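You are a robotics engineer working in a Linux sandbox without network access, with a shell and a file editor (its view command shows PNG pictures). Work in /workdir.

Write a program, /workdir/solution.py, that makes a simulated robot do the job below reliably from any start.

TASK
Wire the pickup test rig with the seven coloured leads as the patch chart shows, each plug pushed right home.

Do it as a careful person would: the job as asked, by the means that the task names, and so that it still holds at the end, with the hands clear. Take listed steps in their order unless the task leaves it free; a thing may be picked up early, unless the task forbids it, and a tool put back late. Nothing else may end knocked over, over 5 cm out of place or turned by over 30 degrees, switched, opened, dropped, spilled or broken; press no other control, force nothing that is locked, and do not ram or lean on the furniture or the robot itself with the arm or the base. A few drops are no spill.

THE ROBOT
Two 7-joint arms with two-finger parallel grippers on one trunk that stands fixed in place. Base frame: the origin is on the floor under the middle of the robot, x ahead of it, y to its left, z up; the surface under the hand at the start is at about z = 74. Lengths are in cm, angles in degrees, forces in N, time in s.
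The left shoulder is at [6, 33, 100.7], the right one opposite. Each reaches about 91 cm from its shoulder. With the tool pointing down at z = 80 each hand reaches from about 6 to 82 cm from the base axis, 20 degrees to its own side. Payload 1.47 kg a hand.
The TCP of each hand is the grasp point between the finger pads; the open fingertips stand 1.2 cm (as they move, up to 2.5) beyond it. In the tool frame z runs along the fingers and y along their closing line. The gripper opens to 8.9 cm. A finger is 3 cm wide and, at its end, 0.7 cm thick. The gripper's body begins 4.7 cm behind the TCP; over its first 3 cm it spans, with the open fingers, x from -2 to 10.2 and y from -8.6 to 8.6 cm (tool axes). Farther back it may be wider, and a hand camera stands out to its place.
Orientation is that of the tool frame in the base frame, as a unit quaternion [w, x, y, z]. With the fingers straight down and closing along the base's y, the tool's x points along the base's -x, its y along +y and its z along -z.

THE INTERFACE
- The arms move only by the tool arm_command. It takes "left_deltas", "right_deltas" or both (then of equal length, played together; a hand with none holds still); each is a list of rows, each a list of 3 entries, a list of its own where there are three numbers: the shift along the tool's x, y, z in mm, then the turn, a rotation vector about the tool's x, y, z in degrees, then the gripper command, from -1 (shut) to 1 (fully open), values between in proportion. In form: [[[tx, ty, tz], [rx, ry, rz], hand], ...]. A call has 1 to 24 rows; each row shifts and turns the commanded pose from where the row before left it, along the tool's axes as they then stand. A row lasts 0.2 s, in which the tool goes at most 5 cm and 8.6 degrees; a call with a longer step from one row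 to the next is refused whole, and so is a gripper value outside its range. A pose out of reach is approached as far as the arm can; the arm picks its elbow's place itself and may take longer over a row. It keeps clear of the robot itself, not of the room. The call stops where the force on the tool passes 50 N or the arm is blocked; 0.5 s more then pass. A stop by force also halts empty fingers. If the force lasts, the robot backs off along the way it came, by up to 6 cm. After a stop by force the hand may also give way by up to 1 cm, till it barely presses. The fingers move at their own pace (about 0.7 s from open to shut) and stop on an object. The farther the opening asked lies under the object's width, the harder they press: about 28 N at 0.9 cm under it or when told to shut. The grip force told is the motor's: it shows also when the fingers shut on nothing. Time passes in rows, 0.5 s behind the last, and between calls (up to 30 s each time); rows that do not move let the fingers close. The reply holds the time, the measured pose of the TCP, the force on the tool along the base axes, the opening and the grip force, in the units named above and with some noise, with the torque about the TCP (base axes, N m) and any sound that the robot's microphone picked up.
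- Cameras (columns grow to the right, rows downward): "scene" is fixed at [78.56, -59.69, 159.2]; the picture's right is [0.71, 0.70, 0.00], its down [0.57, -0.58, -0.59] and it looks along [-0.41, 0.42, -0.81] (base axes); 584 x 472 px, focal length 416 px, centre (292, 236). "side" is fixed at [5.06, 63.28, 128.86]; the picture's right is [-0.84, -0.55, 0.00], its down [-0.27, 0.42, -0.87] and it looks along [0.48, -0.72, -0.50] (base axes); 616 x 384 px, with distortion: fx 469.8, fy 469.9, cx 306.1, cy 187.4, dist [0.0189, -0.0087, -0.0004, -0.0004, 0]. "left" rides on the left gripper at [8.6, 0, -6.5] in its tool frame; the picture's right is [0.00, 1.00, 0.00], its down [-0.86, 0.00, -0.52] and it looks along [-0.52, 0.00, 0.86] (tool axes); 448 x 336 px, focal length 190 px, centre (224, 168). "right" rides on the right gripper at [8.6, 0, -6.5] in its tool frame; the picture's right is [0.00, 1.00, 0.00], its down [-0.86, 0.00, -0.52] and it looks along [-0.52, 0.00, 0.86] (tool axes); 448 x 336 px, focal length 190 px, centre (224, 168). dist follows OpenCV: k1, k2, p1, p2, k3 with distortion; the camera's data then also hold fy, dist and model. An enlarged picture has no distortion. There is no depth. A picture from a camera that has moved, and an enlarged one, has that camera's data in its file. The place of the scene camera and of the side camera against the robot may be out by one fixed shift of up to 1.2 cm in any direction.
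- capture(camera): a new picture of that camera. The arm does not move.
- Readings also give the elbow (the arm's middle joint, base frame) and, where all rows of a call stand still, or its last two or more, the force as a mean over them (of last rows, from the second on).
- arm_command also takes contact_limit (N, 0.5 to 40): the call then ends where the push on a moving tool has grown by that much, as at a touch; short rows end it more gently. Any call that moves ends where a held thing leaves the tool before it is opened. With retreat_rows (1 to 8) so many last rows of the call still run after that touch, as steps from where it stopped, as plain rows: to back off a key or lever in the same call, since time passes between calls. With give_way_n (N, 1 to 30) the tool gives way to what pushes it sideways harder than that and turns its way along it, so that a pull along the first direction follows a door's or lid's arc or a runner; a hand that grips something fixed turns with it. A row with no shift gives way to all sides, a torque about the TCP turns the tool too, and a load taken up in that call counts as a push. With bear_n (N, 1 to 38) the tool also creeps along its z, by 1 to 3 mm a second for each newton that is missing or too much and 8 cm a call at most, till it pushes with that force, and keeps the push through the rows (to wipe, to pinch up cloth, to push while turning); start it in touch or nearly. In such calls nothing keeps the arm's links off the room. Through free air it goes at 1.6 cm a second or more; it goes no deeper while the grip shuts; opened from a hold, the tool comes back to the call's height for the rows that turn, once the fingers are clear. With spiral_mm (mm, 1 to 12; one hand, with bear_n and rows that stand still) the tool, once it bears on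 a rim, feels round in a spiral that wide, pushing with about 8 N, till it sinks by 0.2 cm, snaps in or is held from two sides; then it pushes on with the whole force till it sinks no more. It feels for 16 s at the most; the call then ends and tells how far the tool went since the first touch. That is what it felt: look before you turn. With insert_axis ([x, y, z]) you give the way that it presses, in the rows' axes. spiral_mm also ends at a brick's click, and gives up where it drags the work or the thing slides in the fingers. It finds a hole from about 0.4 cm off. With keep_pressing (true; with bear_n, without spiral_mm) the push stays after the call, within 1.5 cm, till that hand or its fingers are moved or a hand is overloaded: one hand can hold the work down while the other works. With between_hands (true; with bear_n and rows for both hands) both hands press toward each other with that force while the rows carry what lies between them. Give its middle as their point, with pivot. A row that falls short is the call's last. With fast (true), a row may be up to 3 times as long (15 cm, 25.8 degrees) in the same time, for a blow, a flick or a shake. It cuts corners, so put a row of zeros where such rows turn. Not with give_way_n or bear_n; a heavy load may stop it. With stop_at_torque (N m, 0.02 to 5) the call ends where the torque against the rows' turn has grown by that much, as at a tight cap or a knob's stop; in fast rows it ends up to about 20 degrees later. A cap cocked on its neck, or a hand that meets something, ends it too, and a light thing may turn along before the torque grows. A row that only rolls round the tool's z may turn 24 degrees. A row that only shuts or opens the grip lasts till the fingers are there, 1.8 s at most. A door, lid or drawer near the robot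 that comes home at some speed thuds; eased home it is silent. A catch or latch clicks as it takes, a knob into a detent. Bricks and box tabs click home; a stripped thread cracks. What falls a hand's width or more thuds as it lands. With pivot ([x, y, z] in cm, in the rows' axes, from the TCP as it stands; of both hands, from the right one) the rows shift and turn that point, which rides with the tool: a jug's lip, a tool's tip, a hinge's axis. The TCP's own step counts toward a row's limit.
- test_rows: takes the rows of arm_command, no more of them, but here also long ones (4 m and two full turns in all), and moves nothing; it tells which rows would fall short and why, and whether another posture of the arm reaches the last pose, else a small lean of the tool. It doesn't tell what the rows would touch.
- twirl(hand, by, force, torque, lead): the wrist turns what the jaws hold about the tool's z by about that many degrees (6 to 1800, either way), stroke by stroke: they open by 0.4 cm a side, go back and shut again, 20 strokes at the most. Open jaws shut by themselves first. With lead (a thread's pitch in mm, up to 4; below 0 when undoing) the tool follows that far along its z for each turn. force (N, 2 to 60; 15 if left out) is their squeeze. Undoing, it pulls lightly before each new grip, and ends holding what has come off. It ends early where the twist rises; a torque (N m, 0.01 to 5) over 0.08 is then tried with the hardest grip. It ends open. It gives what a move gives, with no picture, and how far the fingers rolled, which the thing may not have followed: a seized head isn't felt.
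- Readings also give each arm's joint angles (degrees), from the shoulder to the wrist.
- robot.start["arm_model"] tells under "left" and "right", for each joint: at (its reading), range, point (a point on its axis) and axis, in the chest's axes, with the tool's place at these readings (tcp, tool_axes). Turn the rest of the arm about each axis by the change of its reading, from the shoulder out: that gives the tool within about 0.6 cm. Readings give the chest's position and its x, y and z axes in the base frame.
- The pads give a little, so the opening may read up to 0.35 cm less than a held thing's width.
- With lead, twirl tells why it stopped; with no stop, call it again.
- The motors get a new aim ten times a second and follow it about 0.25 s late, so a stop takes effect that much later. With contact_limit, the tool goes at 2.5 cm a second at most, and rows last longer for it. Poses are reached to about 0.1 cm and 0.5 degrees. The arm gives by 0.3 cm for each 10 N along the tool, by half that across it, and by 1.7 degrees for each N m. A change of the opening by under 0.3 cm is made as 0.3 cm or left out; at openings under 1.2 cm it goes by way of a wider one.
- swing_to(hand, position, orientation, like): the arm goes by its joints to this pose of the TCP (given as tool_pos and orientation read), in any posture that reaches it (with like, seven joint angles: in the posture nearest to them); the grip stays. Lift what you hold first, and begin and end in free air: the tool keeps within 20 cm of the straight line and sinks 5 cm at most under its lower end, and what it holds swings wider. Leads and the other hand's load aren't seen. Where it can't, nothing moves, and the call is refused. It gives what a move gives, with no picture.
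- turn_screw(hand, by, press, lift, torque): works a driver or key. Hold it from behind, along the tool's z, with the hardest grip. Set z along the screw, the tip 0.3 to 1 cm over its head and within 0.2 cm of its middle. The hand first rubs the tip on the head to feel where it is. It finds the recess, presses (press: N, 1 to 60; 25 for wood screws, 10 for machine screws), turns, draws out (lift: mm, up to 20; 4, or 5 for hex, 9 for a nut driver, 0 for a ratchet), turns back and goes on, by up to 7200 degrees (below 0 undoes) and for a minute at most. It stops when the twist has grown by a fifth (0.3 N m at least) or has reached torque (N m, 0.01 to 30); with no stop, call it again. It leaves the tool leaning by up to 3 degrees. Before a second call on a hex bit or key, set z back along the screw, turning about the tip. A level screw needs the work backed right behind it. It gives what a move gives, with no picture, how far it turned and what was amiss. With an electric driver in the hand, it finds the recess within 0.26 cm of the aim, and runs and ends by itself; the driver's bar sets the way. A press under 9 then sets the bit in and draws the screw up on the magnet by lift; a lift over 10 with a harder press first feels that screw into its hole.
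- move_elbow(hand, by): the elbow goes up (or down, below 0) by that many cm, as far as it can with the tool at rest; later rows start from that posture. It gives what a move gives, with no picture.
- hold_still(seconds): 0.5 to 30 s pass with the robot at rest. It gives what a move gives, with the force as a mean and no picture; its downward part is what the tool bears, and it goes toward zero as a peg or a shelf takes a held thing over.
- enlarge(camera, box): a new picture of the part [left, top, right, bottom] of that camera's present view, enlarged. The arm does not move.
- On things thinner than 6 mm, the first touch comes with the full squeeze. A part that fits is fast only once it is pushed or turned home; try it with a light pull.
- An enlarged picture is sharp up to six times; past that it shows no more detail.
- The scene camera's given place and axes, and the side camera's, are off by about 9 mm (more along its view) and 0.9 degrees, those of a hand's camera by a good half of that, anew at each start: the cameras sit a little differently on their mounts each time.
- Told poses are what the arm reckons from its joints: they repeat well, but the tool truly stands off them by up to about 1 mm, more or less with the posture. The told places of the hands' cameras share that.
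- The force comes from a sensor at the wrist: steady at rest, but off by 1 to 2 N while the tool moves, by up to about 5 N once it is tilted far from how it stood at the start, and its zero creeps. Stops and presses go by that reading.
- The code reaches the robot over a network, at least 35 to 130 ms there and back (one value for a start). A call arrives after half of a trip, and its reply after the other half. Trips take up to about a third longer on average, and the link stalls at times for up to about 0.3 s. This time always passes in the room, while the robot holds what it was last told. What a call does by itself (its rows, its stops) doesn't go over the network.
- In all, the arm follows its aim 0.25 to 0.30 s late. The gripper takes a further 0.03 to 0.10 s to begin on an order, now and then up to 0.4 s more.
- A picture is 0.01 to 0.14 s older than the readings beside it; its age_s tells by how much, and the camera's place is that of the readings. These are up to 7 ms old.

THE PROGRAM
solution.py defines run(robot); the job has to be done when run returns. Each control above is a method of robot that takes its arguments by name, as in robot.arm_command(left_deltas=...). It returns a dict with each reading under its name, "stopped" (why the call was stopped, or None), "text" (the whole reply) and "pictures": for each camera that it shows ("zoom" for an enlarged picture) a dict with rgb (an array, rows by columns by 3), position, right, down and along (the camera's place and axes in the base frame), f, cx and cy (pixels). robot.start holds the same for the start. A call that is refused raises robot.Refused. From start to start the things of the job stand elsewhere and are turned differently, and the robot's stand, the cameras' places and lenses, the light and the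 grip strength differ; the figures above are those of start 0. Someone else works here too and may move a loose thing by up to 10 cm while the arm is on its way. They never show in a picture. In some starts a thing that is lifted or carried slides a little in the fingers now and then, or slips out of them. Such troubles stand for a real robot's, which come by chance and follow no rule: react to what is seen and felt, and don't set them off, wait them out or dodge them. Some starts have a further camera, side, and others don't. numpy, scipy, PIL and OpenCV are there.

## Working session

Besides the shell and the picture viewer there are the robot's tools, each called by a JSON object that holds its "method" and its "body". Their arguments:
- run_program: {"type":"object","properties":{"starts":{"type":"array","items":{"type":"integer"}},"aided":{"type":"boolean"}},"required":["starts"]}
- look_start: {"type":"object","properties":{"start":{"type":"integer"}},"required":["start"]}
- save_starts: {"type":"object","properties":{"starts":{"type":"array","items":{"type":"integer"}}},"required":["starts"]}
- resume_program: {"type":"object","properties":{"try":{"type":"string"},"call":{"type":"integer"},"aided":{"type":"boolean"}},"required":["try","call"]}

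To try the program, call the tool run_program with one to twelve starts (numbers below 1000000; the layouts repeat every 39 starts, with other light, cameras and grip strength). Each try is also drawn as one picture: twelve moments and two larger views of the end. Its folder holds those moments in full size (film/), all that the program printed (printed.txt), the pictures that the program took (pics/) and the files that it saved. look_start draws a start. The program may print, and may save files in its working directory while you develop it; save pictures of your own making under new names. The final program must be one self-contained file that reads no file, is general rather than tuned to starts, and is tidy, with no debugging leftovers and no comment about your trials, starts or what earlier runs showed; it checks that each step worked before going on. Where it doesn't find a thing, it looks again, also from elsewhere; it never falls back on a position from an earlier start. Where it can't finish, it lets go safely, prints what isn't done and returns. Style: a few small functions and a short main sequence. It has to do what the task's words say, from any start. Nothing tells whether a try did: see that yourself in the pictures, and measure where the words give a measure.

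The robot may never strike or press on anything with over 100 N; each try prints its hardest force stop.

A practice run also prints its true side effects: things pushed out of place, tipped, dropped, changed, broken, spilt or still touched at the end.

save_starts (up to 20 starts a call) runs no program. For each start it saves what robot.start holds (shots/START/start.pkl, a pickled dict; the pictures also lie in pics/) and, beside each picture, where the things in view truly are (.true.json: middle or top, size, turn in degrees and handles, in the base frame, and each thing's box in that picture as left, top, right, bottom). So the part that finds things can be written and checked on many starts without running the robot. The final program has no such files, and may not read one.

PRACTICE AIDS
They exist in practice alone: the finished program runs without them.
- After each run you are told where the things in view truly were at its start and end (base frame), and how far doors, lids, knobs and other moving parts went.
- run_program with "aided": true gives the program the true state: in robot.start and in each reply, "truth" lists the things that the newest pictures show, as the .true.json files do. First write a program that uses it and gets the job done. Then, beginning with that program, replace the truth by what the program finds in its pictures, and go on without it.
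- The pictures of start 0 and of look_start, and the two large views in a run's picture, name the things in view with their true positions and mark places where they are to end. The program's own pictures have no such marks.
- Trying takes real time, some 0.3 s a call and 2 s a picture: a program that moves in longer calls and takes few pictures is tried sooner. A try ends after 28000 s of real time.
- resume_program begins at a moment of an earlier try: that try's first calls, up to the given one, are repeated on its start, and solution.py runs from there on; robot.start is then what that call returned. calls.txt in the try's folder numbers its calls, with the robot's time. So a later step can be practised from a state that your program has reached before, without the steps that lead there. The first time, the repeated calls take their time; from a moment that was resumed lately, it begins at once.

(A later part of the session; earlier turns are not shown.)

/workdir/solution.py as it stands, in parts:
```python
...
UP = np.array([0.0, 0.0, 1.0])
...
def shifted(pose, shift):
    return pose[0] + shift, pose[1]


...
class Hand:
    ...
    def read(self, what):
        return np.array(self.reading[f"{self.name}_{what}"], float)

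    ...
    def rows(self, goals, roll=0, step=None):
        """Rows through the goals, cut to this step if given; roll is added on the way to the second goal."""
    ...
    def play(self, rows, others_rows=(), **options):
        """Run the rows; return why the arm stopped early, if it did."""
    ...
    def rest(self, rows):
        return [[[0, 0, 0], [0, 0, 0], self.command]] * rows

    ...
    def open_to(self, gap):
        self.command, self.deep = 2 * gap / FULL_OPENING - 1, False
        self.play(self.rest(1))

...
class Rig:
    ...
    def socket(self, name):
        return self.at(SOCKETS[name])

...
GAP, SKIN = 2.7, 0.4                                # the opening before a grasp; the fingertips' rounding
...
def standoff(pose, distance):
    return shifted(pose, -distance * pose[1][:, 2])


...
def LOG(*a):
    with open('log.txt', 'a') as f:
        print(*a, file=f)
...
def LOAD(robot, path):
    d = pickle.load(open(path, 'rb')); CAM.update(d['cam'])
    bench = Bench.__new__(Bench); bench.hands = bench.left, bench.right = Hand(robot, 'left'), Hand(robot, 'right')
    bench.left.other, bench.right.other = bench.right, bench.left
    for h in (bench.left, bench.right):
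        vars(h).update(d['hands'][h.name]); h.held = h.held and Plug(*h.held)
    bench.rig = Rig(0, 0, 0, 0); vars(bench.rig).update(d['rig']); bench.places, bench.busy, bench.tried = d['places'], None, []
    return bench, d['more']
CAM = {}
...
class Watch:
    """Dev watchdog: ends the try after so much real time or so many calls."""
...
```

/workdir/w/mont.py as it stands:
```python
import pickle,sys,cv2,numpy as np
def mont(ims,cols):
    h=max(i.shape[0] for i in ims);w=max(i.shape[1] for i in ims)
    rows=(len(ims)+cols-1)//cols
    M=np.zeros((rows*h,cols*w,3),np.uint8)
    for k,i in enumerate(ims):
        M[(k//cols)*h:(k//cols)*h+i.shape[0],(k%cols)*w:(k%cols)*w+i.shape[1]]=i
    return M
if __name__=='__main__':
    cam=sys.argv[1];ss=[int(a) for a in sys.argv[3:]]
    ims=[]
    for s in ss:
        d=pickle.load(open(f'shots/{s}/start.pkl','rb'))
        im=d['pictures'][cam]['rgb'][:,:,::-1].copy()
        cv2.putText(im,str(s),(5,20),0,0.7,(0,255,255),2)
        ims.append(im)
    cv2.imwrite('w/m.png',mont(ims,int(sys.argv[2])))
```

```bash
cd /workdir; cat src/f_plug.py src/y_debug.py src/z_main.py
```

```text
# ---------------------------------------------------------------- plugging

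HOME, ALOFT = BARREL - TIP, 13                      # heights of a plug's tip over the rim


def carry(bench, left, right):
    """Move both plugs at once to these places, so that the lead stays slack between them."""
    moves = [(hand, presenting(hand, place)) for hand, place in zip(bench.hands, (left, right))]
    count = max(len(hand.rows([goal], step=2.5)) for hand, goal in moves)
    stopped = bench.left.play(*(hand.rows(waypoints(hand.pose, goal, count=count)) + hand.rest(2) for hand, goal in moves))
    if stopped or max(np.linalg.norm(hand.pose[0] - goal[0]) for hand, goal in moves) > 2:
        raise Setback(f"the hands did not get there: {stopped or 'out of reach'}")


def gather(bench):
    """Bring the two held plugs side by side, high over the lane."""
    carry(bench, *(in_lane(bench.rig, hand, 6, RIG_HEIGHT + TIP + ALOFT) for hand in bench.hands))


def tip_of(hand):
    return hand.plug.centre + TIP * hand.plug.axis


def check_hold(hand, colour):
    """Look how far the plug has slid between the pads."""
    TRUTH(hand, 'check', hand.held)
    plug = holds_barrel(hand) and refit(hand, colour, hand.plug, 2.6, [hand.plug.axis], [])
    if plug:
        hand.held = Plug((plug.centre - hand.pose[0]) @ hand.pose[1], hand.held.axis)
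        hand.deep = (hand.held.centre - FIRM.centre) @ FIRM.axis < 0.8


def sight_rim(rig, hand, socket, side):
    """The socket's mouth as this arm reckons it, from two heights on the way down."""
    expected, sights = rig.socket(socket), []
    for height in (10, 3):
        hand.follow([holding(hand.held, upright(rig, socket, height), side)], step=2)
        view = hand.look(expected, 4)
        ring = find_ring(view, expected, 0.6)
        if ring is not None:
            sights.append((ring, (view.position - ring) / (view.position - ring)[2]))
    if not sights:
        LOG('   ring unseen')
        return expected
    (ring, ray), (apart, spread) = sights[-1], np.subtract(sights[0], sights[-1])
    LOG('   ring', len(sights), (ring - expected) @ frame(UP, side), (-(apart @ spread) / (spread @ spread + 0.04)).round(2), apart @ frame(UP, side))
    return ring - ray * (apart @ spread) / (spread @ spread + 0.04)


def likeliest_spot(expected, dabs):
    """Where the socket most likely is: a dab on its mouth goes deeper than one beside it, and one in its middle enters."""
    spots = grid(expected, (0.9, 0.5), 0.03).reshape(-1, 3)
    doubt = np.sum(((spots - expected)[:, :2] / [0.25, 0.14]) ** 2, 1)
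    if dabs:
        apart = np.linalg.norm((spots[:, None] - dabs)[..., :2], axis=2)
        levels = np.array(dabs)[:, 2] + 0.3 * ramp(apart, 0.35, 0.05)
        misfit = (levels - np.median(levels, 1, keepdims=True)) / 0.1
        doubt += np.sum(2 * np.log1p(misfit ** 2) + 5 * ramp(apart, 0.2, 0.08), 1)
    return spots[doubt.argmin()]


def feel_for_socket(hand, rim, side):
    """Dab the plug's tip about the rim until it sinks in; return whether it did."""
    axes, dabs = frame(UP, side), []
    for _ in range(12):
        spot = rim + axes @ likeliest_spot(np.mean(hand.misses[-3:], 0), dabs)
        touching = holding(hand.held, Plug(spot + TIP * UP, -UP), side)
        hand.follow([shifted(hand.pose, UP * max(0, touching[0][2] + 0.3 - hand.pose[0][2])), shifted(touching, 0.45 * UP)], step=1)
        hand.feel(shifted(touching, -1.3 * UP), 6, step=0.15)
        dabs.append((tip_of(hand) - rim) @ axes)
        if dabs[-1][2] < -0.85:
            hand.misses.append(dabs[-1] * [1, 1, 0])
            LOG('   probes', len(dabs), str(np.round(dabs, 2).tolist()).replace(', ', ','))
            return True
    LOG('   probes none', str(np.round(dabs, 2).tolist()).replace(', ', ','))
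    return False


def push(hand, forces):
    """Push a plug down its socket, giving way sideways so that it does not bind; return whether it snapped home."""
    way, hand.sounds = dict(insert_axis=(-UP @ hand.pose[1]).tolist(), give_way_n=1.5), ""
    for force in forces:
        z = hand.pose[0][2]
        hand.play(hand.rest(10), bear_n=force, **way)
        LOG('   push', force, round(hand.pose[0][2] - z, 2), hand.read('force'), hand.read('finger_gap'), hand.sounds)
        if "snap" in hand.sounds:
            break
    hand.play(hand.rest(8), bear_n=2, **way)
    return "snap" in hand.sounds


def press_shoulder(hand, top):
    """Pinch a plug that stands in its socket by the strain relief and push on its barrel; return whether it snapped."""
    for lift in (0.7, 1.2, 1.7):
        hand.open_to(GAP - 0.5)
        pinch = top + lift * UP - hand.pose[1] @ [1.0, 0, 2.1], hand.pose[1]
        hand.follow([shifted(hand.pose, UP * (pinch[0] - hand.pose[0])[2]), pinch], step=1)
        hand.open_to(0)
        if hand.read("finger_gap") < 1.0:
            return push(hand, (16, 22, 28))
    return False


def pull_out(rig, hand, colour, socket, side):
    """Take a plug that stands in its socket deep between the fingers, and draw it out."""
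    pose = holding(FIRM, upright(rig, socket, HOME + 0.1), side)
    hand.open_to(GAP)
    hand.follow([standoff(pose, 3)], step=2)
    hand.feel(pose, 6, step=0.4)
    grip(hand, colour, FIRM, True)
    rig.seated.pop(socket, None)
    for _ in range(4):
        hand.play(hand.rows([shifted(hand.pose, 0.5 * UP)], step=0.2) + hand.rest(2))
        LOG('   pull', hand.read('force'), hand.read('finger_gap'), hand.reading.get('heard'))
    hand.follow([shifted(hand.pose, 3 * UP)], step=0.5)
    TRUTH(hand, 'pulled', hand.held)


def sweep(rig, hand, socket, side):
    """Stir the plug's pin round the socket, to move the cords off it."""
    low = holding(hand.held, upright(rig, socket, 0.35), side)
    hand.follow([shifted(low, min(2.5, angle / 100) * heading(angle)) for angle in range(0, 600, 40)] + [shifted(low, 2 * UP)], step=1)


def lean_for(rig, hand, socket):
    """The side to which the gripper leans over a socket."""
    for side in leans(rig, socket, FIRM):
        if hand.reaches([holding(FIRM, upright(rig, socket, height), side) for height in (10, HOME - 0.3)]):
            return side
    raise Setback(f"the {hand.name} hand cannot reach socket {socket}")


def drive_home(hand, colour, rim):
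    """Push an entered plug till it snaps, by its shoulder if it slides in the fingers; return whether it did."""
    if push(hand, (15, 19, 23, 27)):
        return True
    check_hold(hand, colour)
    top = hand.plug.centre + BARREL * UP
    return tip_of(hand)[2] < rim[2] - 1.5 and press_shoulder(hand, np.r_[top[:2], max(top[2], rim[2] + 2 * BARREL + 0.6)])


def plug_in(bench, hand, colour, socket):
    """Bring the held plug over its socket, put it in, push it home and let go."""
    rig = bench.rig
    side = lean_for(rig, hand, socket)
    for _ in range(3):
        rim = sight_rim(rig, hand, socket, side)
        check_hold(hand, colour)
        if not ready(hand):
            break
        if feel_for_socket(hand, rim, side) and drive_home(hand, colour, rim):
            LOG('   tip', hand.name, socket, round(bearing(side)), (tip_of(hand) - rim) @ frame(UP, side), hand.read('joint angles').round())
            rig.seated[socket] = colour
            let_go(hand)
            hand.park()
            return
        hand.look(rim + UP, 2.5)
        SNAP(bench)
        if not holds_barrel(hand):
            pull_out(rig, hand, colour, socket, side)
        hand.follow([shifted(hand.pose, UP * (rim[2] + 1 - tip_of(hand)[2]))], step=0.4)
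        sweep(rig, hand, socket, side)
    hand.deep = False
    raise Setback(f"the {colour} plug does not go into socket {socket}")


def unplug(bench, hand, colour, socket):
    """Take a lead's seated end out again, to get at its other end."""
    side = lean_for(bench.rig, hand, socket)
    route = hand.route(holding(FIRM, upright(bench.rig, socket, 6), side))
    if not route:
        raise Setback(f"the {hand.name} hand cannot reach socket {socket}")
    hand.follow(*route)
    pull_out(bench.rig, hand, colour, socket, side)
    regroup(bench, colour)


def connect(bench, colour, near, far):
    """Plug one lead in: the right hand's end into the far socket, then the left hand's into the near one."""
    rig = bench.rig
    bench.use(None)
    if near in rig.seated:
        unplug(bench, bench.left, colour, near)
    elif far in rig.seated and not ready(bench.left):
        unplug(bench, bench.right, colour, far)
    if far not in rig.seated:
        take_both_ends(bench, colour)
        gather(bench)
        carry(bench, rig.at([-6, SOCKETS[far][1] + 7, TIP + ALOFT]), upright(rig, far, ALOFT).centre)
        plug_in(bench, bench.right, colour, far)
    plug_in(bench, bench.left, colour, near)
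    bench.busy = None


def lay_down(bench):
    """Put what the hands hold on the lane before them, and let go of it."""
    rig = bench.rig
    for hand in sorted(bench.hands, key=lambda hand: -hand.pose[0][2]):
        if hand.loaded:
            _, y, z = rig.local(hand.pose[0])
            hand.play(hand.rows([(rig.at([LANE, y, height]), hand.pose[1]) for height in (max(z, 12), 4)], step=2))
    for hand in bench.hands:
        hand.open_to(GAP)


def regroup(bench, colour, afresh=False):
    """After a setback: hands that still have the lead keep it, unless all is begun afresh; the others get out of the way."""
    for hand in bench.hands:
        if hand.command == -1:
            bench.places[colour] = bench.rig.at([LANE / 2, bench.rig.local(hand.pose[0])[1], -RIG_HEIGHT])
    bench.busy = None
    if afresh:
        lay_down(bench)
    for hand in bench.hands:
        if not hand.loaded:
            let_go(hand)
            hand.park()
    if all(hand.loaded for hand in bench.hands):
        for hand in bench.hands:
            hand.rise(bench.rig.origin[2] + TIP + ALOFT)
        gather(bench)

np.set_printoptions(precision=2, suppress=True, linewidth=200)
import os
LOGF = []
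def LOG(*a):
    with open('log.txt', 'a') as f:
        print(*a, file=f)
def TRUTH(hand, tag, held, world=False):
    if 'truth' not in hand.reading: return
    t = hand.robot.capture(camera=hand.name).get('truth')
    t = t if isinstance(t, list) else t['things']
    P, A = hand.pose
    c, want = held if world else (P + A @ held.centre, A @ held.axis)
    for x in t:
        if 'plug' in x['name'] and np.linalg.norm(np.array(x['centre']) - c) < 3:
            LOG('   TRUTH', tag, x['centre'], x.get('yaw'), x.get('tilt'), 'off', (np.array(x['centre']) - c - want) @ frame(want, -A[:, 2]),
                'want tilt', round(np.degrees(np.arccos(-want[2])), 1), 'bearing', round(bearing(want)), 'gap', hand.read('finger_gap'))
import pickle
def SAVE(bench, **more):
    hands = {h.name: {k: v for k, v in vars(h).items() if k not in ('robot', 'other', 'reading')} for h in (bench.left, bench.right)}
    for h in hands.values(): h['held'] = h['held'] and tuple(h['held'])
    t = bench.right.robot.hold_still(seconds=0.5)['t']
    LOG('SAVED', t)
    pickle.dump(dict(hands=hands, rig=vars(bench.rig), places=bench.places, cam=CAM, more=more), open(f'state_{t:.1f}.pkl', 'wb'))
def LOAD(robot, path):
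    d = pickle.load(open(path, 'rb')); CAM.update(d['cam'])
    bench = Bench.__new__(Bench); bench.hands = bench.left, bench.right = Hand(robot, 'left'), Hand(robot, 'right')
    bench.left.other, bench.right.other = bench.right, bench.left
    for h in (bench.left, bench.right):
        vars(h).update(d['hands'][h.name]); h.held = h.held and Plug(*h.held)
    bench.rig = Rig(0, 0, 0, 0); vars(bench.rig).update(d['rig']); bench.places, bench.busy, bench.tried = d['places'], None, []
    return bench, d['more']
CAM = {}
def SNAP(bench, cam='scene', w=120):
    robot = bench.right.robot
    c = CAM.setdefault(cam, robot.start.get('pictures', {}).get(cam))
    d = bench.rig.at([-3, -15, 10]) - c['position']
    u = np.array([c['cx'] + c['f'] * (d @ c['right']) / (d @ c['along']), c['cy'] + c['f'] * (d @ c['down']) / (d @ c['along'])])
    H, W = c['rgb'].shape[:2]; h = w * H / W
    u = np.clip(u, [w, h], [W - w, H - h])
    robot.enlarge(camera=cam, box=[u[0] - w, u[1] - h, u[0] + w, u[1] + h])

import time
class Watch:
    """Dev watchdog: ends the try after so much real time or so many calls."""
    def __init__(self, robot, seconds=1800, calls=2200):
        self._r, self._end, self._left = robot, time.time() + seconds, calls
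    def __getattr__(self, name):
        a = getattr(self._r, name)
        if name not in ('start', 'Refused'):
            self._left -= 1
            if self._left < 0 or time.time() > self._end:
                LOG('WATCHDOG', self._left)
                raise RuntimeError('watchdog')
        return a


# ---------------------------------------------------------------- the job

def survey(bench):
    """Find the rig, calibrate both hands' cameras on it, and return the chart's wiring."""
    for last_try in (False, False, True):
        try:
            rig = find_rig(bench)
            calibrate(bench, bench.left, rig)
            bench.rig = calibrate(bench, bench.right, rig)
            return read_chart(bench.right, bench.rig)
        except Setback as setback:
            LOG('SETBACK', setback)
            if last_try:
                raise


def is_wired(rig, lead):
    return all(socket in rig.seated for socket in lead[1:])


def wire(bench, lead):
    """Plug a lead in, trying again after each setback; the hands end empty."""
    LOG('==', *lead, time.strftime('%H:%M:%S'))
    SAVE(bench)
    for attempt in range(7):
        try:
            if attempt:
                regroup(bench, lead[0], afresh=attempt % 3 == 0)
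            if attempt < 6 and not is_wired(bench.rig, lead):
                connect(bench, *lead)
            SNAP(bench)
            return
        except Setback as setback:
            LOG('SETBACK', setback, [h.read('joint angles').round() for h in bench.hands], [h.read('finger_gap') for h in bench.hands])
            SNAP(bench)


def inspect(bench):
    """Look at the plugged sockets again, and strike off those whose plug has come out."""
    rig = bench.rig
    for middle in (-7.5, -27.5):
        views = views_of(bench, rig.at([3, middle, 1]), 33, 2.0)
        for socket, colour in [item for item in rig.seated.items() if abs(SOCKETS[item[0]][1] - middle) < 10]:
            sights, home = [(view, plug_maps(view, colour, True)) for view in views], upright(rig, socket, HOME)
            plug = fit_plug(sights, home, np.eye(3), np.zeros((0, 3)))
            LOG('   inspect', socket, colour, round(plug_cost(sights, home), 2), round(plug_cost(sights, plug), 2), plug.centre - home.centre,
                [int(find_ring(view, rig.socket(socket), 0.3) is not None) for view in views])
    bench.use(None)


def run(robot):
    robot = Watch(robot)
    bench = Bench(robot)
    wiring = survey(bench)
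    LOG(bench.rig.origin, bench.right.tint, bench.left.tint)
    for lead in wiring:
        wire(bench, lead)
    inspect(bench)
    LOG('END', len(bench.rig.seated), bench.right.reading['t'])
```

```bash
cd /workdir; ls runs | tail -14; cat w/ms.py w/mi.py w/hang.py w/off.py w/lg.sh; cut -c1-220 runs/039_start44/log.txt | head -70
```

```text
038_start44
038_start45
038_start46
038_start47
039_start44
039_start45
039_start48
039_start49
039_start50
039_start51
039_start52
039_start53
039_start54
039_start55
# montage of scene-camera snaps (and optionally others) of a run: ms.py RUN cols width slice [all]
import sys,glob,os,json
sys.path.insert(0,'/workdir/w')
from mont import *
d=sorted(glob.glob('/workdir/runs/*'))[-1] if sys.argv[1]=='-' else sorted(glob.glob(f'/workdir/runs/{sys.argv[1]}*'))[0]
cols=int(sys.argv[2]);W=int(sys.argv[3])
fs=sorted([f for f in glob.glob(d+'/pics/*.png') if '/000_' not in f],key=lambda f:int(os.path.basename(f).split('_')[0]))
if len(sys.argv)<6:fs=[f for f in fs if json.load(open(f[:-3]+'json')).get('position',[0,0,999])[2]>140] 
n=len(fs);fs=eval('fs['+sys.argv[4]+']');ims=[]
for f in fs:
    im=cv2.imread(f);im=cv2.resize(im,(W,int(im.shape[0]*W/im.shape[1])),interpolation=cv2.INTER_AREA)
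    cv2.putText(im,os.path.basename(f)[:-4],(3,14),0,0.5,(0,255,255),1);ims.append(im)
cv2.imwrite('/workdir/w/m.png',mont(ims,cols));print(d,n)
# montage of given picture numbers: mi.py RUN cols width a-b,c,...
import sys,glob,os
sys.path.insert(0,'/workdir/w')
from mont import *
d=sorted(glob.glob('/workdir/runs/*'))[-1] if sys.argv[1]=='-' else sorted(glob.glob(f'/workdir/runs/{sys.argv[1]}*'))[0]
cols=int(sys.argv[2]);W=int(sys.argv[3]);ims=[]
fs=sorted(glob.glob(d+'/pics/*.png'),key=lambda f:int(os.path.basename(f).split('_')[0]))
for r in sys.argv[4].split(','):
    a,b=(r.split('-')*2)[:2]
    for f in fs:
        if int(a)<=int(os.path.basename(f).split('_')[0])<=int(b):
            im=cv2.imread(f);im=cv2.resize(im,(W,int(im.shape[0]*W/im.shape[1])),interpolation=cv2.INTER_AREA)
            cv2.putText(im,os.path.basename(f)[:-4],(3,14),0,0.5,(0,255,255),1);ims.append(im)
cv2.imwrite('/workdir/w/m.png',mont(ims,cols));print(d,len(ims))
# montage of catch views (zoom 2.8) : hang.py RUN slice ...
import glob,json,os,sys,cv2
sys.path.insert(0,'/workdir/w')
from mont import *
ims=[];z=float(sys.argv[1]);cols=int(sys.argv[2]);W=int(sys.argv[3])
for d,sl in zip(sys.argv[4::2],sys.argv[5::2]):
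  fs=sorted(glob.glob(f'/workdir/runs/{d}/pics/*_zoom.json'),key=lambda f:int(os.path.basename(f).split('_')[0]))
  js=[json.load(open(f)) for f in fs]
  fs=[f for f,j in zip(fs,js) if abs(j['f']/js[0]['f']*1.3-z)<0.03 and j['position'][2]<140]
  for g in eval('fs['+sl+']'):
        im=cv2.imread(g[:-4]+'png');im=cv2.resize(im,(W,W*3//4),interpolation=cv2.INTER_AREA);cv2.putText(im,d[-2:]+'/'+os.path.basename(g).split('_')[0],(3,14),0,0.5,(0,255,255),1);ims.append(im)
cv2.imwrite('/workdir/w/m.png',mont(ims,cols))
# offline access to a run's pictures
import sys,glob,json,os
import numpy as np
for f in 'a_core b_rig c_plugs c_chart d_hold e_work e_take f_plug'.split(): exec(open(f'/workdir/src/{f}.py').read())
np.set_printoptions(precision=2,suppress=True,linewidth=200)
LOG=print
class Run:
    def __init__(s,name):
        s.d=sorted(glob.glob('/workdir/runs/*'))[-1] if name=='-' else sorted(glob.glob(f'/workdir/runs/{name}*'))[0]
        s.files={int(os.path.basename(f).split('_')[0]):f for f in glob.glob(s.d+'/pics/*.png') if '/000_' not in f}
        s.ids=sorted(s.files)
        import pickle
        d=pickle.load(open(sorted(glob.glob(s.d+'/state_*.pkl'))[0],'rb'))
        s.mount={h:v['mount'] for h,v in d['hands'].items()};s.tint={h:v['tint'] for h,v in d['hands'].items()}
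        s.rig=Rig(*d['rig']['origin'],d['rig']['yaw'])
    def pic(s,i):
        j=json.load(open(s.files[i][:-3]+'json'));j={k:np.array(v) if isinstance(v,list) else v for k,v in j.items()}
        j['rgb']=cv2.imread(s.files[i])[...,::-1].copy();return j
    def view(s,i,h='right'): return View(s.pic(i),s.mount[h],s.tint[h])
cd /workdir; for d in runs/$1_*; do echo "#### $d"; grep -v "${2:-found\|TRUTH\|refit\|SAVED\|chart\|ring 2\|push.*snap\|push 15\|^\[}" $d/log.txt | sed 's/array//g; s/  */ /g' | cut -c1-${3:-170}; done
   chart [ 25.5  -13.09   3.1 ] 0.19 0.24
[42.9  18.67 77.83] [ 0.21  0.04 -0.25] [ 0.22  0.04 -0.25]
== red 3 A 04:56:39
SAVED 74.5
   found red 0.18 [34.74 28.56 75.02] [ 0.99 -0.1  -0.04]
   found red 0.19 [34.33 24.43 75.02] [ 0.99 -0.1  -0.03]
   found green 0.2 [31.7  36.63 74.95] [0.89 0.46 0.05]
   found green 0.2 [29.81 40.33 74.96] [0.88 0.46 0.09]
   found purple 0.23 [53.81 27.99 74.98] [-0.96 -0.26  0.13]
   found purple 0.23 [52.64 31.98 74.99] [-0.96 -0.27  0.09]
   found red 0.18 [34.94 28.45 74.95] [ 0.99 -0.11  0.07]
   found red 0.19 [34.52 24.32 74.97] [ 0.99 -0.11  0.06]
 pick left -0.2 [-8.38  5.65 -3.14] [ 0.99 -0.11  0.  ] [1. 0. 0.] [-0. -0. -1.]
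   refit 0.06 [ 0.04 -0.05 -0.29] [ 0. -0. -0.]
   found red 0.1 [32.9  -3.22 80.08] [-0.06  0.11 -0.99]
 hangs right [-0.51 -0.72 -0.22] [-0.06  0.11 -0.99] 90
   found red 0.09 [33.1   2.06 80.35] [ 0.06 -0.06 -1.  ]
 hangs left [-0.31 -0.44  0.04] [ 0.06 -0.06 -1.  ] 90
   ring 2 [-0.21  0.02 -0.  ] 0.16 [ 0.1  -0.02 -0.  ]
   refit 0.21 [ 0.    0.   -0.06] [-0.  0.  0.]
   probes 1 [[-0.25,0.1,-1.18]]
   push 15 -0.76 [-0.9 -1.9 14.3] 1.4 
   push 19 -1.23 [-0.7 -0.5 15.7] 1.4 snap
   tip right A -90 [-0.18  0.12 -3.17] [  7.  48.  44. 105.  11.  12. 113.]
   ring 1 [-0.31  0.15 -0.  ] -0.0 [0. 0. 0.]
   refit 0.13 [-0.   -0.   -0.09] [ 0. -0.  0.]
   probes 10 [[-0.12,-0.01,0.06],[-0.36,0.07,0.06],[-0.28,-0.14,0.08],[0.22,-0.02,0.02],[0.05,0.13,0.09],[-0.01,-0.15,0.23],[-0.19,0.22,0.23],[-0.54,-0.11,0.21],[0.21,0.27,0.22],[0.38,-0.12,-0.99]]
   push 15 -0.83 [-1.6  1.2 14.7] 1.35 
   push 19 -1.03 [-0.1 -0.9 16.4] 1.35 snap
   tip left 3 120 [ 0.38 -0.07 -2.85] [-70. -15. 100. 149. 111.  33.  53.]
== blue 1 B 04:59:20
SAVED 282.6
   found white 0.15 [57.4  37.75 75.15] [-0.96 -0.27  0.04]
   found blue 0.14 [ 43.25 -28.44  74.75] [ 0.89  0.45 -0.02]
   found blue 0.14 [ 41.98 -24.68  74.75] [0.88 0.48 0.01]
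   found orange 0.1 [ 40.82 -35.39  74.75] [ 0.98 -0.19 -0.04]
   found orange 0.11 [ 41.15 -39.4   74.74] [ 0.99 -0.15 -0.05]
   found blue 0.11 [ 43.28 -28.48  74.78] [ 0.89  0.45 -0.02]
   found blue 0.11 [ 42.   -24.72  74.77] [ 0.88  0.47 -0.02]
 pick right -0.2 [  0.37 -47.15  -3.14] [ 0.89  0.45 -0.  ] [1. 0. 0.] [-0.  0. -1.]
   refit 0.11 [-0.01  0.02 -0.17] [ 0.01 -0.02 -0.  ]
   found blue 0.13 [33.66  3.29 80.02] [ 0.03 -0.1  -0.99]
 hangs left [ 0.25  0.79 -0.28] [ 0.03 -0.1  -0.99] 90
   found blue 0.14 [33.61 -2.26 80.4 ] [-0.07  0.04 -1.  ]
 hangs right [0.21 0.24 0.09] [-0.07  0.04 -1.  ] 90
   ring 2 [-0.09  0.   -0.  ] -0.05 [-0.03  0.01 -0.  ]
   refit 0.24 [ 0.   -0.    0.06] [-0. -0.  0.]
   probes 3 [[-0.19,0.02,-0.14],[-0.37,0.11,-0.03],[-0.04,0.11,-1.05]]
   push 15 -0.93 [-1.1 -0.2 14.7] 1.4 
   push 19 -1.03 [-2.1 -2.2 19.4] 1.4 snap
   tip right B -90 [ 0.06  0.13 -3.01] [-96. -47. 127. 106.  96.  58.  68.]
   ring 1 [-0.34  0.11 -0.  ] -0.0 [0. 0. 0.]
   refit 0.12 [-0.    0.   -0.11] [0. 0. 0.]
   probes 3 [[0.16,-0.14,-0.03],[-0.02,0.01,0.13],[0.27,-0.1,-1.02]]
   push 15 -0.71 [-2.   0.  14.6] 1.4 
   push 19 -1.11 [-2.7 -0.2 20.7] 1.4 snap
   tip left 1 120 [ 0.3  -0.15 -2.82] [-31.  -4.  45. 155.  96.  30.  46.]
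== yellow 5 C 05:01:43
SAVED 504.4
   found yellow 0.08 [ 59.36 -28.04  74.7 ] [-0.96  0.27  0.05]
   found yellow 0.08 [ 60.49 -24.03  74.68] [-0.96  0.27  0.06]
   found yellow 0.05 [ 59.33 -28.1   74.63] [-0.96  0.26  0.04]
   found yellow 0.06 [ 60.46 -24.09  74.59] [-0.96  0.27  0.04]
 pick right -0.2 [ 16.42 -46.78  -3.14] [-0.96  0.26  0.  ] [1. 0. 0.] [-0. -0. -1.]
   refit 0.04 [ 0.13  0.07 -0.09] [ 0.  0. -0.]
   found yellow 0.07 [32.49  3.4  80.49] [-0.03 -0.07 -1.  ]
 hangs left [-0.92  0.9   0.19] [-0.03 -0.07 -1.  ] 90
   found yellow 0.09 [33.39 -2.26 80.9 ] [ 0.03  0.05 -1.  ]
 hangs right [-0.01  0.25  0.6 ] [ 0.03  0.05 -1.  ] 90
   ring 2 [-0.11  0.03 -0.  ] 0.03 [ 0.02 -0.01 -0.  ]
```

```bash
cd /workdir; python3 w/ms.py 039_start44 3 520 ":"; grep -v "found\|refit" runs/039_start44/log.txt | cut -c1-200 | sed -n '38,200p'
```

```text
/workdir/runs/039_start44 7
   ring 2 [-0.11  0.03 -0.  ] 0.03 [ 0.02 -0.01 -0.  ]
   probes 1 [[-0.15,0.13,-1.12]]
   push 15 -0.89 [-1.9 -1.  13.4] 1.4 
   push 19 -1.14 [-2.4 -1.6 18.4] 1.4 snap
   tip right C -90 [-0.13  0.13 -3.14] [-91. -51. 115. 113. 102.  68.  63.]
   ring 1 [-0.24  0.18  0.  ] -0.0 [0. 0. 0.]
   probes 1 [[0.2,-0.07,-0.98]]
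   push 15 -0.87 [-0.4 -0.3 12.7] 1.4 
   push 19 -1.15 [ 1.3 -1.2  9.8] 1.4 snap
   tip left 5 120 [ 0.33 -0.04 -2.98] [-69. -30. 112. 139. 118.  33.  68.]
== green 2 D 05:03:49
SAVED 730.8
 pick left -0.2 [-11.37  18.1   -3.14] [0.89 0.46 0.  ] [1. 0. 0.] [-0.  0. -1.]
 hangs right [-0.38 -0.6  -0.11] [-0.04  0.09 -1.  ] 90
 hangs left [-0.5  -0.37  0.2 ] [ 0.06 -0.04 -1.  ] 90
   ring 2 [-0.14 -0.02 -0.  ] 0.03 [ 0.02 -0.01  0.  ]
   probes 2 [[-0.11,0.17,-0.3],[-0.3,0.17,-0.97]]
   push 15 -0.03 [-0.2  0.5 13.4] 1.4 
   push 19 -0.08 [-0.4 -0.9 16.7] 1.4 
   push 23 -1.9 [2.2 0.6 9.5] 1.4 snap
   tip right D -90 [ 0.04  0.08 -3.03] [-14.  34.  50. 124.  36.  17.  84.]
   ring unseen
   probes 2 [[0.33,-0.12,0.12],[0.06,-0.0,-0.91]]
   push 15 -0.91 [-2.1 -1.1 15.4] 1.4 
   push 19 -1.09 [-7.7  2.5 27.6] 1.4 snap
   tip left 2 120 [-0.1  -0.06 -2.98] [-68.  -3.  91. 152. 107.  25.  44.]
== white 6 E 05:05:49
SAVED 901.4
 pick left -0.5 [14.53 18.92 -2.75] [-0.96 -0.27  0.05] [1. 0. 0.] [-0.05 -0.01 -1.  ]
 hangs right [ 0.71 -1.18  0.44] [ 0.07  0.11 -0.99] 90
 hangs left [-0.15 -0.34  0.56] [-0.08  0.   -1.  ] 90
   ring 1 [-0.12 -0.02 -0.  ] -0.0 [0. 0. 0.]
   probes 1 [[-0.11,0.17,-1.03]]
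   push 15 -0.97 [-1.7 -2.  13.9] 1.4 
   push 19 -0.8 [-2.1 -1.9 18.8] 1.4 
   push 23 -0.08 [-0.6 -0.7 23.1] 1.4 
   push 27 -0.36 [-1.2 -1.2 25.3] 1.4 
   push 16 -0.02 [-0.7 -0.2 16.9] 0.65 
   push 22 -0.17 [-0.9 -0.9 22.8] 0.65 
   push 28 -0.32 [-1.3 -0.7  2.1] 0.72 snap
   tip right E -90 [ 0.23  0.31 -0.84] [-24.  26.  53. 129.  48.  22.  70.]
   ring 1 [ 0.01  0.26 -0.  ] -0.0 [0. 0. 0.]
   probes 3 [[0.24,-0.06,-0.27],[0.01,-0.06,-0.1],[0.39,-0.05,-1.03]]
   push 15 -1.02 [-2.2  0.5 14.2] 1.4 
   push 19 -1.03 [-2.5  0.5 20.3] 1.4 snap
   tip left 6 120 [ 0.21 -0.11 -3.07] [-56. -61. 101. 136. 123.  53.  88.]
== orange 4 F 05:07:56
SAVED 1096.1
 pick right -0.1 [  2.65 -53.97  -3.14] [ 0.6 -0.8  0. ] [0.94 0.   0.34] [ 0.2  -0.27 -0.94]
 hangs left [-1.14  1.12 -1.03] [-0.04 -0.06 -1.  ] 90
 hangs right [0.09 0.21 0.24] [ 0.08  0.17 -0.98] 90
   ring 1 [-0.13 -0.06  0.  ] -0.0 [0. 0. 0.]
   probes 1 [[-0.19,0.17,-1.08]]
   push 15 -0.84 [-1.4 -0.3 14.4] 1.35 
   push 19 -1.13 [-0.1  0.7 10.2] 1.35 snap
   tip right F -90 [-0.12  0.16 -3.06] [-33.  29.  56. 132.  40.  23.  71.]
   ring 1 [-0.35  0.17 -0.  ] -0.0 [0. 0. 0.]
   probes 3 [[0.25,-0.08,-0.06],[0.0,0.0,0.01],[0.47,-0.1,-1.12]]
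   push 15 -0.88 [-0.7  1.1 13.1] 1.4 
   push 19 -1.05 [-2.2  2.2 18.4] 1.4 snap
   tip left 4 120 [ 0.4  -0.08 -3.04] [-69. -25. 106. 145. 118.  35.  58.]
== purple OUT IN 05:09:49
SAVED 1264.3
 pick left -0.5 [ 9.93 13.14 -2.74] [-0.96 -0.27  0.02] [1. 0. 0.] [-0.02 -0.01 -1.  ]
 hangs right [-0.13 -1.06  0.3 ] [-0.05  0.08 -1.  ] 90
 hangs left [-0.42 -0.44  0.65] [ 0.08 -0.04 -1.  ] 90
   ring 2 [-0.23 -0.01  0.  ] 0.09 [0.06 0.01 0.  ]
   probes 3 [[-0.2,0.21,-0.27],[-0.41,0.14,-0.12],[-0.02,0.14,-1.19]]
   push 15 -0.91 [-1.1  1.4 14.2] 1.4 
   push 19 -1.02 [-1.7  0.5 17.6] 1.4 snap
   tip right IN -90 [-0.    0.13 -3.12] [-28.  18.  37. 133.  51.  39.  54.]
   ring 1 [-0.08  0.26 -0.  ] -0.0 [0. 0. 0.]
   probes 1 [[0.29,-0.08,-1.17]]
   push 15 -0.81 [-1.2 -0.2 13.8] 1.4 
   push 19 -1.03 [-0.3 -0.2 17.3] 1.4 snap
   tip left OUT 120 [ 0.32 -0.09 -3.01] [-62. -52. 110. 126. 116.  41.  90.]
   inspect A red 0.42 0.42 [-0.06  0.01  0.06] [1, 0, 0]
   inspect 3 red 0.65 0.58 [-0.06  0.09 -0.19] [0, 1, 0]
   inspect B blue 0.72 0.7 [-0.01  0.06 -0.16] [0, 0, 0]
   inspect 1 blue 1.53 1.46 [0.09 0.68 1.44] [0, 1, 1]
   inspect C yellow 0.31 0.3 [-0.01 -0.01 -0.13] [0, 0, 0]
   inspect D green 0.43 0.42 [-0.01 -0.01  0.11] [0, 0, 0]
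   inspect 2 green 0.56 0.54 [ 0.03 -0.02 -0.19] [0, 0, 0]
   inspect 4 orange 0.41 0.4 [ 0.01 -0.02 -0.08] [0, 1, 0]
   inspect 5 yellow 0.54 0.43 [ 0.    0.13 -0.18] [0, 0, 0]
   inspect E white 0.47 0.44 [-0.09 -0.02  0.12] [0, 0, 0]
   inspect 6 white 0.45 0.38 [-0.02  0.07 -0.24] [0, 0, 0]
   inspect F orange 0.46 0.4 [-0.05  0.06 -0.22] [0, 0, 0]
   inspect IN purple 0.36 0.29 [-0.06  0.07 -0.07] [0, 0, 0]
   inspect OUT purple 0.33 0.28 [-0.03 -0.03 -0.23] [0, 0, 0]
END 14 1471.3
```

View /workdir/w/m.png

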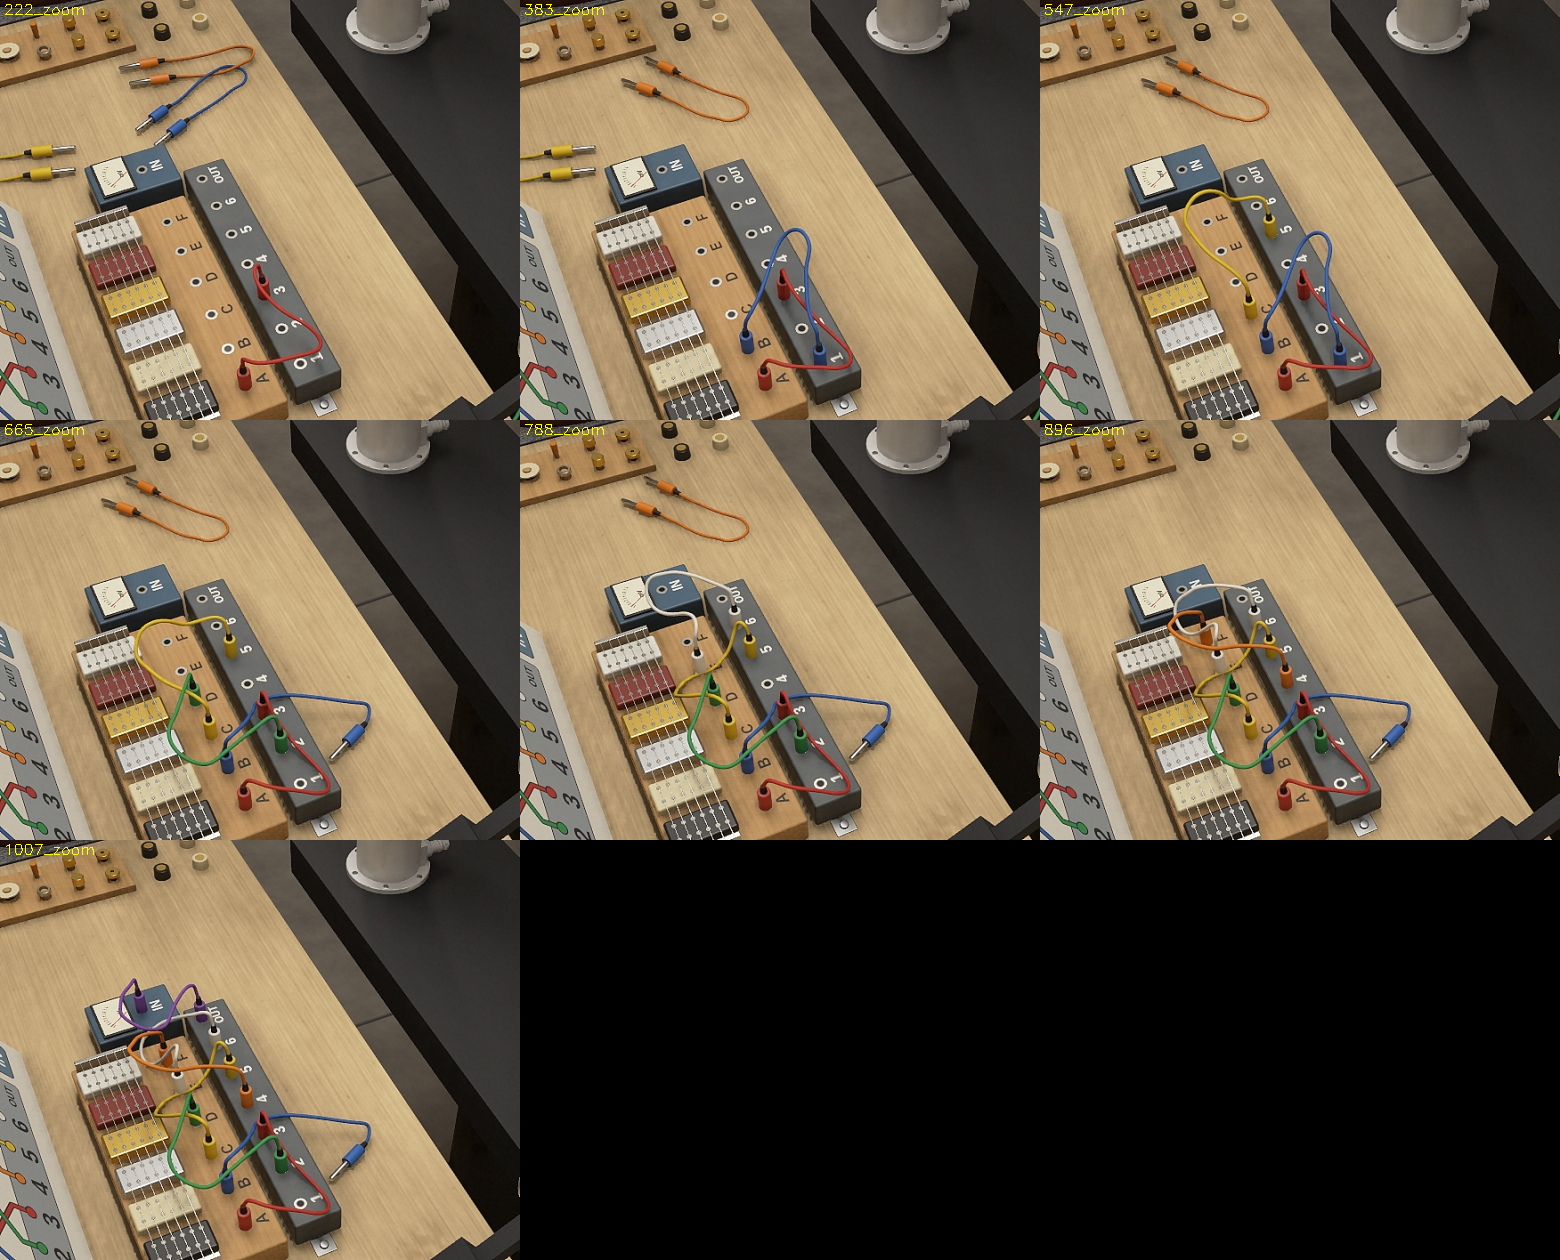

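```bash
cd /workdir; python3 w/mi.py 039_start44 4 400 600-665; sed -n '600,668p' runs/039_start44/calls.txt | cut -c1-170
```

```text
/workdir/runs/039_start44 10
600 875.7 s enlarge
601 877.5 s arm_command
602 879.1 s arm_command
603 880.5 s arm_command
604 883.4 s arm_command
605 886.0 s arm_command
606 888.7 s arm_command
607 890.9 s arm_command
608 892.7 s arm_command
609 894.5 s arm_command
610 897.0 s arm_command
611 900.2 s swing_to
612 900.3 s enlarge
613 901.4 s hold_still
614 902.7 s arm_command
615 902.8 s test_rows
616 905.4 s arm_command
617 905.4 s enlarge
618 905.5 s test_rows
619 908.2 s arm_command
620 908.3 s enlarge
621 908.3 s test_rows
622 910.8 s arm_command
623 910.8 s enlarge
624 913.4 s arm_command
625 915.8 s swing_to
626 916.0 s test_rows
627 917.4 s arm_command
628 922.8 s arm_command
629 928.0 s arm_command
630 929.1 s arm_command
631 929.2 s enlarge
632 930.2 s arm_command
633 932.6 s arm_command
634 933.8 s arm_command
635 935.9 s arm_command
636 936.9 s arm_command
637 942.4 s arm_command
638 943.6 s arm_command
639 944.8 s arm_command
640 945.6 s arm_command
641 945.6 s test_rows
642 951.0 s arm_command
643 954.8 s arm_command
644 956.0 s arm_command
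645 957.9 s arm_command
646 959.1 s arm_command
647 960.5 s arm_command
648 965.1 s arm_command
649 965.1 s test_rows
650 968.9 s arm_command
651 968.9 s enlarge
652 969.0 s test_rows
653 971.4 s arm_command
654 971.4 s enlarge
655 971.5 s test_rows
656 975.3 s arm_command
657 975.3 s enlarge
658 975.7 s test_rows
659 976.8 s arm_command
660 979.3 s arm_command
661 981.3 s arm_command
662 982.4 s arm_command
663 985.0 s arm_command
664 985.1 s test_rows
665 988.6 s arm_command
666 990.4 s arm_command
667 992.4 s arm_command
668 993.8 s arm_command
```

View /workdir/w/m.png

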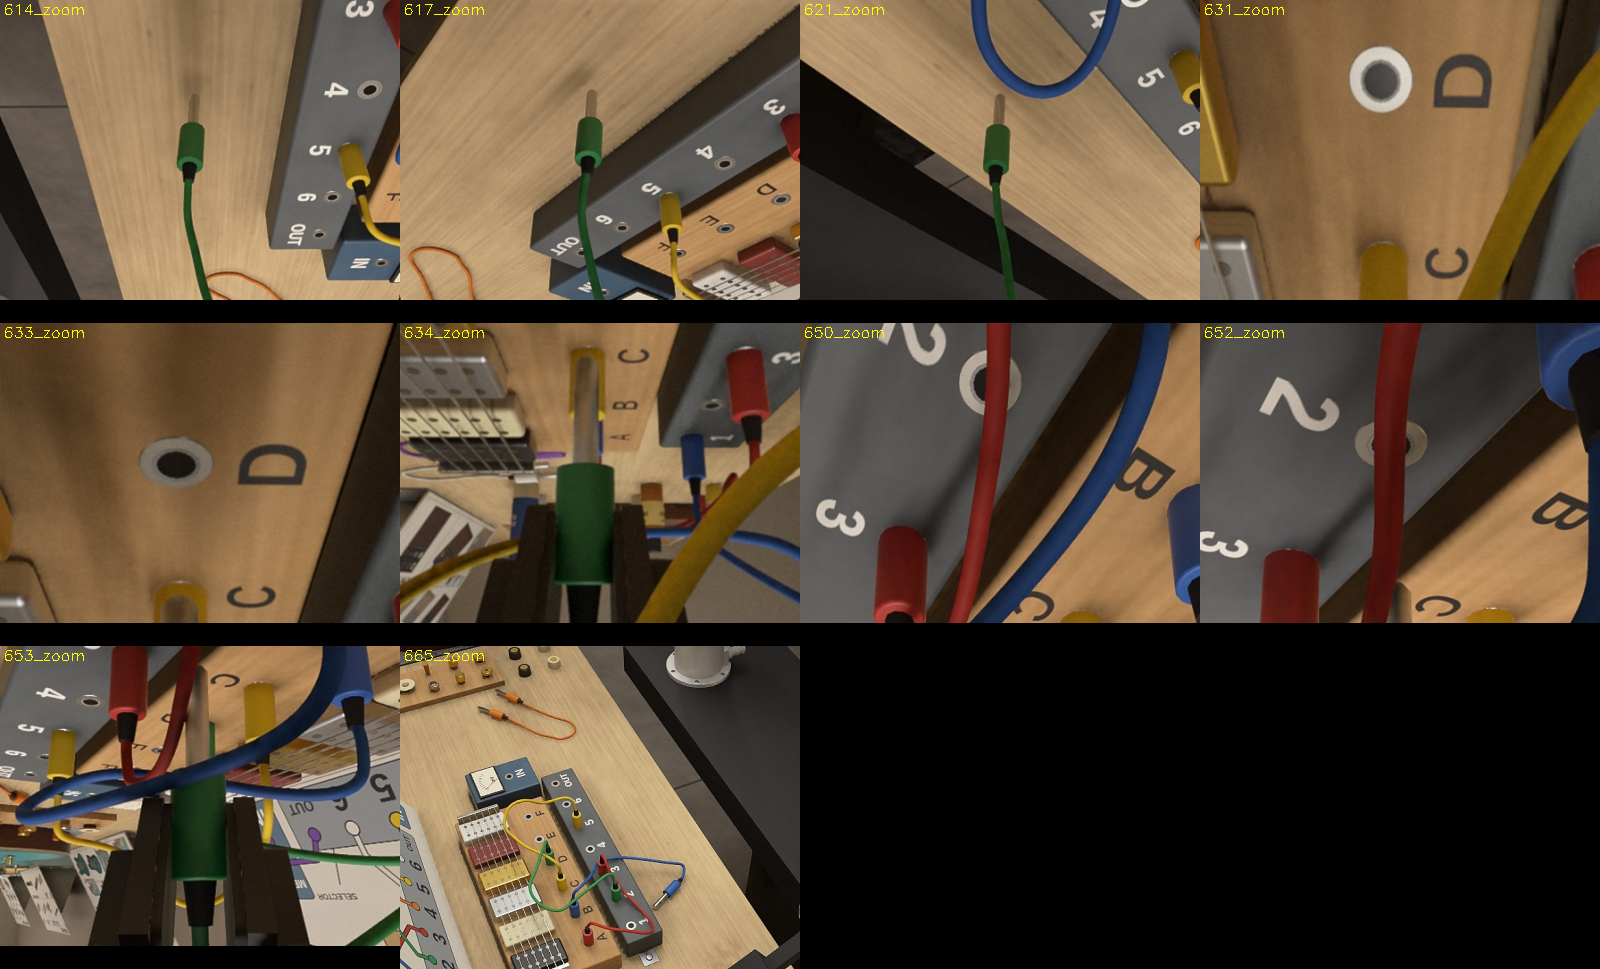

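```bash
cd /workdir; cat w/build.sh; ls runs/039_start44/ ; cat > src/z_r1.py <<'EOF'

def ZOOM(bench, p, w=50, cam='scene'):
    robot = bench.right.robot
    c = CAM[cam]
    d = p - c['position']
    u = np.array([c['cx'] + c['f'] * (d @ c['right']) / (d @ c['along']), c['cy'] + c['f'] * (d @ c['down']) / (d @ c['along'])])
    H, W = c['rgb'].shape[:2]; h = w * H / W
    u = np.clip(u, [w, h], [W - w, H - h])
    r = robot.enlarge(camera=cam, box=[u[0] - w, u[1] - h, u[0] + w, u[1] + h])
    t = r.get('truth')
    if t:
        t = t if isinstance(t, list) else t['things']
        LOG([(x['name'][:12], x['centre']) for x in t if 'plug' in x['name'] and 'blue' in x['name']])

def run(robot):
    robot = Watch(robot)
    bench, _ = LOAD(robot, '/workdir/runs/039_start44/state_730.8.pkl')
    hand = bench.left
    hand.command = -1
    p = bench.rig.socket('2') + 5 * UP
    ZOOM(bench, p)
    hand.open_to(GAP)
    ZOOM(bench, p)
    for i in range(2):
        hand.play(hand.rows([standoff(hand.pose, 2.5)], step=1) + hand.rest(3))
        LOG(hand.read('force'))
        ZOOM(bench, p)
    for i in range(5):
        hand.play(hand.rows([shifted(hand.pose, 3 * UP)], step=3) + hand.rest(3))
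        LOG(hand.read('force'))
        ZOOM(bench, p)
EOF
sh w/build.sh z_r1 2>&1; tail -5 solution.py
```

```text
cd /workdir; cat src/a_core.py src/b_rig.py src/c_plugs.py src/c_chart.py src/d_hold.py src/e_work.py src/e_take.py src/f_plug.py src/y_debug.py src/z_main.py > solution.py; python3 -c "import ast;ast.parse(open('solution.py').read())"
calls.txt
film
film.png
log.txt
pics
printed.txt
solution.py
state_1096.1.pkl
state_1264.3.pkl
state_282.6.pkl
state_504.4.pkl
state_730.8.pkl
state_74.5.pkl
state_901.4.pkl
    LOG(bench.rig.origin, bench.right.tint, bench.left.tint)
    for lead in wiring:
        wire(bench, lead)
    inspect(bench)
    LOG('END', len(bench.rig.seated), bench.right.reading['t'])
```

```bash
cd /workdir; cat > w/build.sh <<'EOF'
cd /workdir; cat src/a_core.py src/b_rig.py src/c_plugs.py src/c_chart.py src/d_hold.py src/e_work.py src/e_take.py src/f_plug.py src/y_debug.py src/z_main.py ${1:+src/$1.py} > solution.py; python3 -c "import ast;ast.parse(open('solution.py').read())"
EOF
sh w/build.sh z_r1; tail -5 solution.py
```

```text
        ZOOM(bench, p)
    for i in range(5):
        hand.play(hand.rows([shifted(hand.pose, 3 * UP)], step=3) + hand.rest(3))
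        LOG(hand.read('force'))
        ZOOM(bench, p)
```

{"method": "resume_program", "body": {"try": "039_start44", "call": 607, "aided": true}}

```text
start 44: the program ran to its end; ended at 905 s after 17 calls; force stops 0; side effects: none; picture: runs/040_start44/film.png
truly, at the start (base frame, cm): green patch lead middle [23.3, 34.5, 74.0]; green plug middle [30.9, 40.9, 74.7], turned -63.0 degrees; green plug middle [32.8, 37.2, 74.7], turned -63.0 degrees; red patch lead middle [26.1, 27.4, 74.3]; red plug middle [36.0, 28.5, 74.7], turned -96.0 degrees; red plug middle [35.6, 24.3, 74.7], turned -96.0 degrees; white patch lead middle [65.5, 42.4, 74.3]; white plug middle [55.6, 41.7, 74.7], turned 106.0 degrees; white plug middle [56.7, 37.7, 74.7], turned 106.0 degrees; purple patch lead middle [61.9, 32.5, 74.3]; purple plug middle [52.0, 31.8, 74.7], turned 106.0 degrees; purple plug middle [53.2, 27.7, 74.7], turned 106.0 degrees; blue patch lead middle [35.0, -30.5, 74.4]; blue plug middle [43.0, -24.2, 74.7], turned -62.0 degrees; blue plug middle [44.3, -28.0, 74.7], turned -63.0 degrees; orange patch lead middle [32.4, -36.2, 74.4]
truly, at the end (base frame, cm): green patch lead middle [49.8, 11.4, 83.6]; green plug middle [49.2, 3.8, 78.2], turned 158.0 degrees; green plug middle [43.0, 13.7, 78.1], turned 43.0 degrees; red patch lead middle [43.5, 17.4, 80.8]; red plug middle [49.2, 18.8, 78.1], turned 170.0 degrees; red plug middle [43.0, 8.8, 78.1], turned 41.0 degrees; white patch lead middle [65.5, 42.4, 74.3]; white plug middle [55.6, 41.7, 74.7], turned 106.0 degrees; white plug middle [56.7, 37.7, 74.7], turned 106.0 degrees; purple patch lead middle [61.9, 32.5, 74.3]; purple plug middle [52.0, 31.8, 74.7], turned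 106.0 degrees; purple plug middle [53.2, 27.7, 74.7], turned 106.0 degrees; blue patch lead middle [40.7, 11.0, 79.3]; blue plug middle [36.2, 15.5, 74.7], turned 105.0 degrees; blue plug middle [49.2, 13.8, 78.1], turned -163.0 degrees; orange patch lead middle [38.7, -29.7, 74.3]
```

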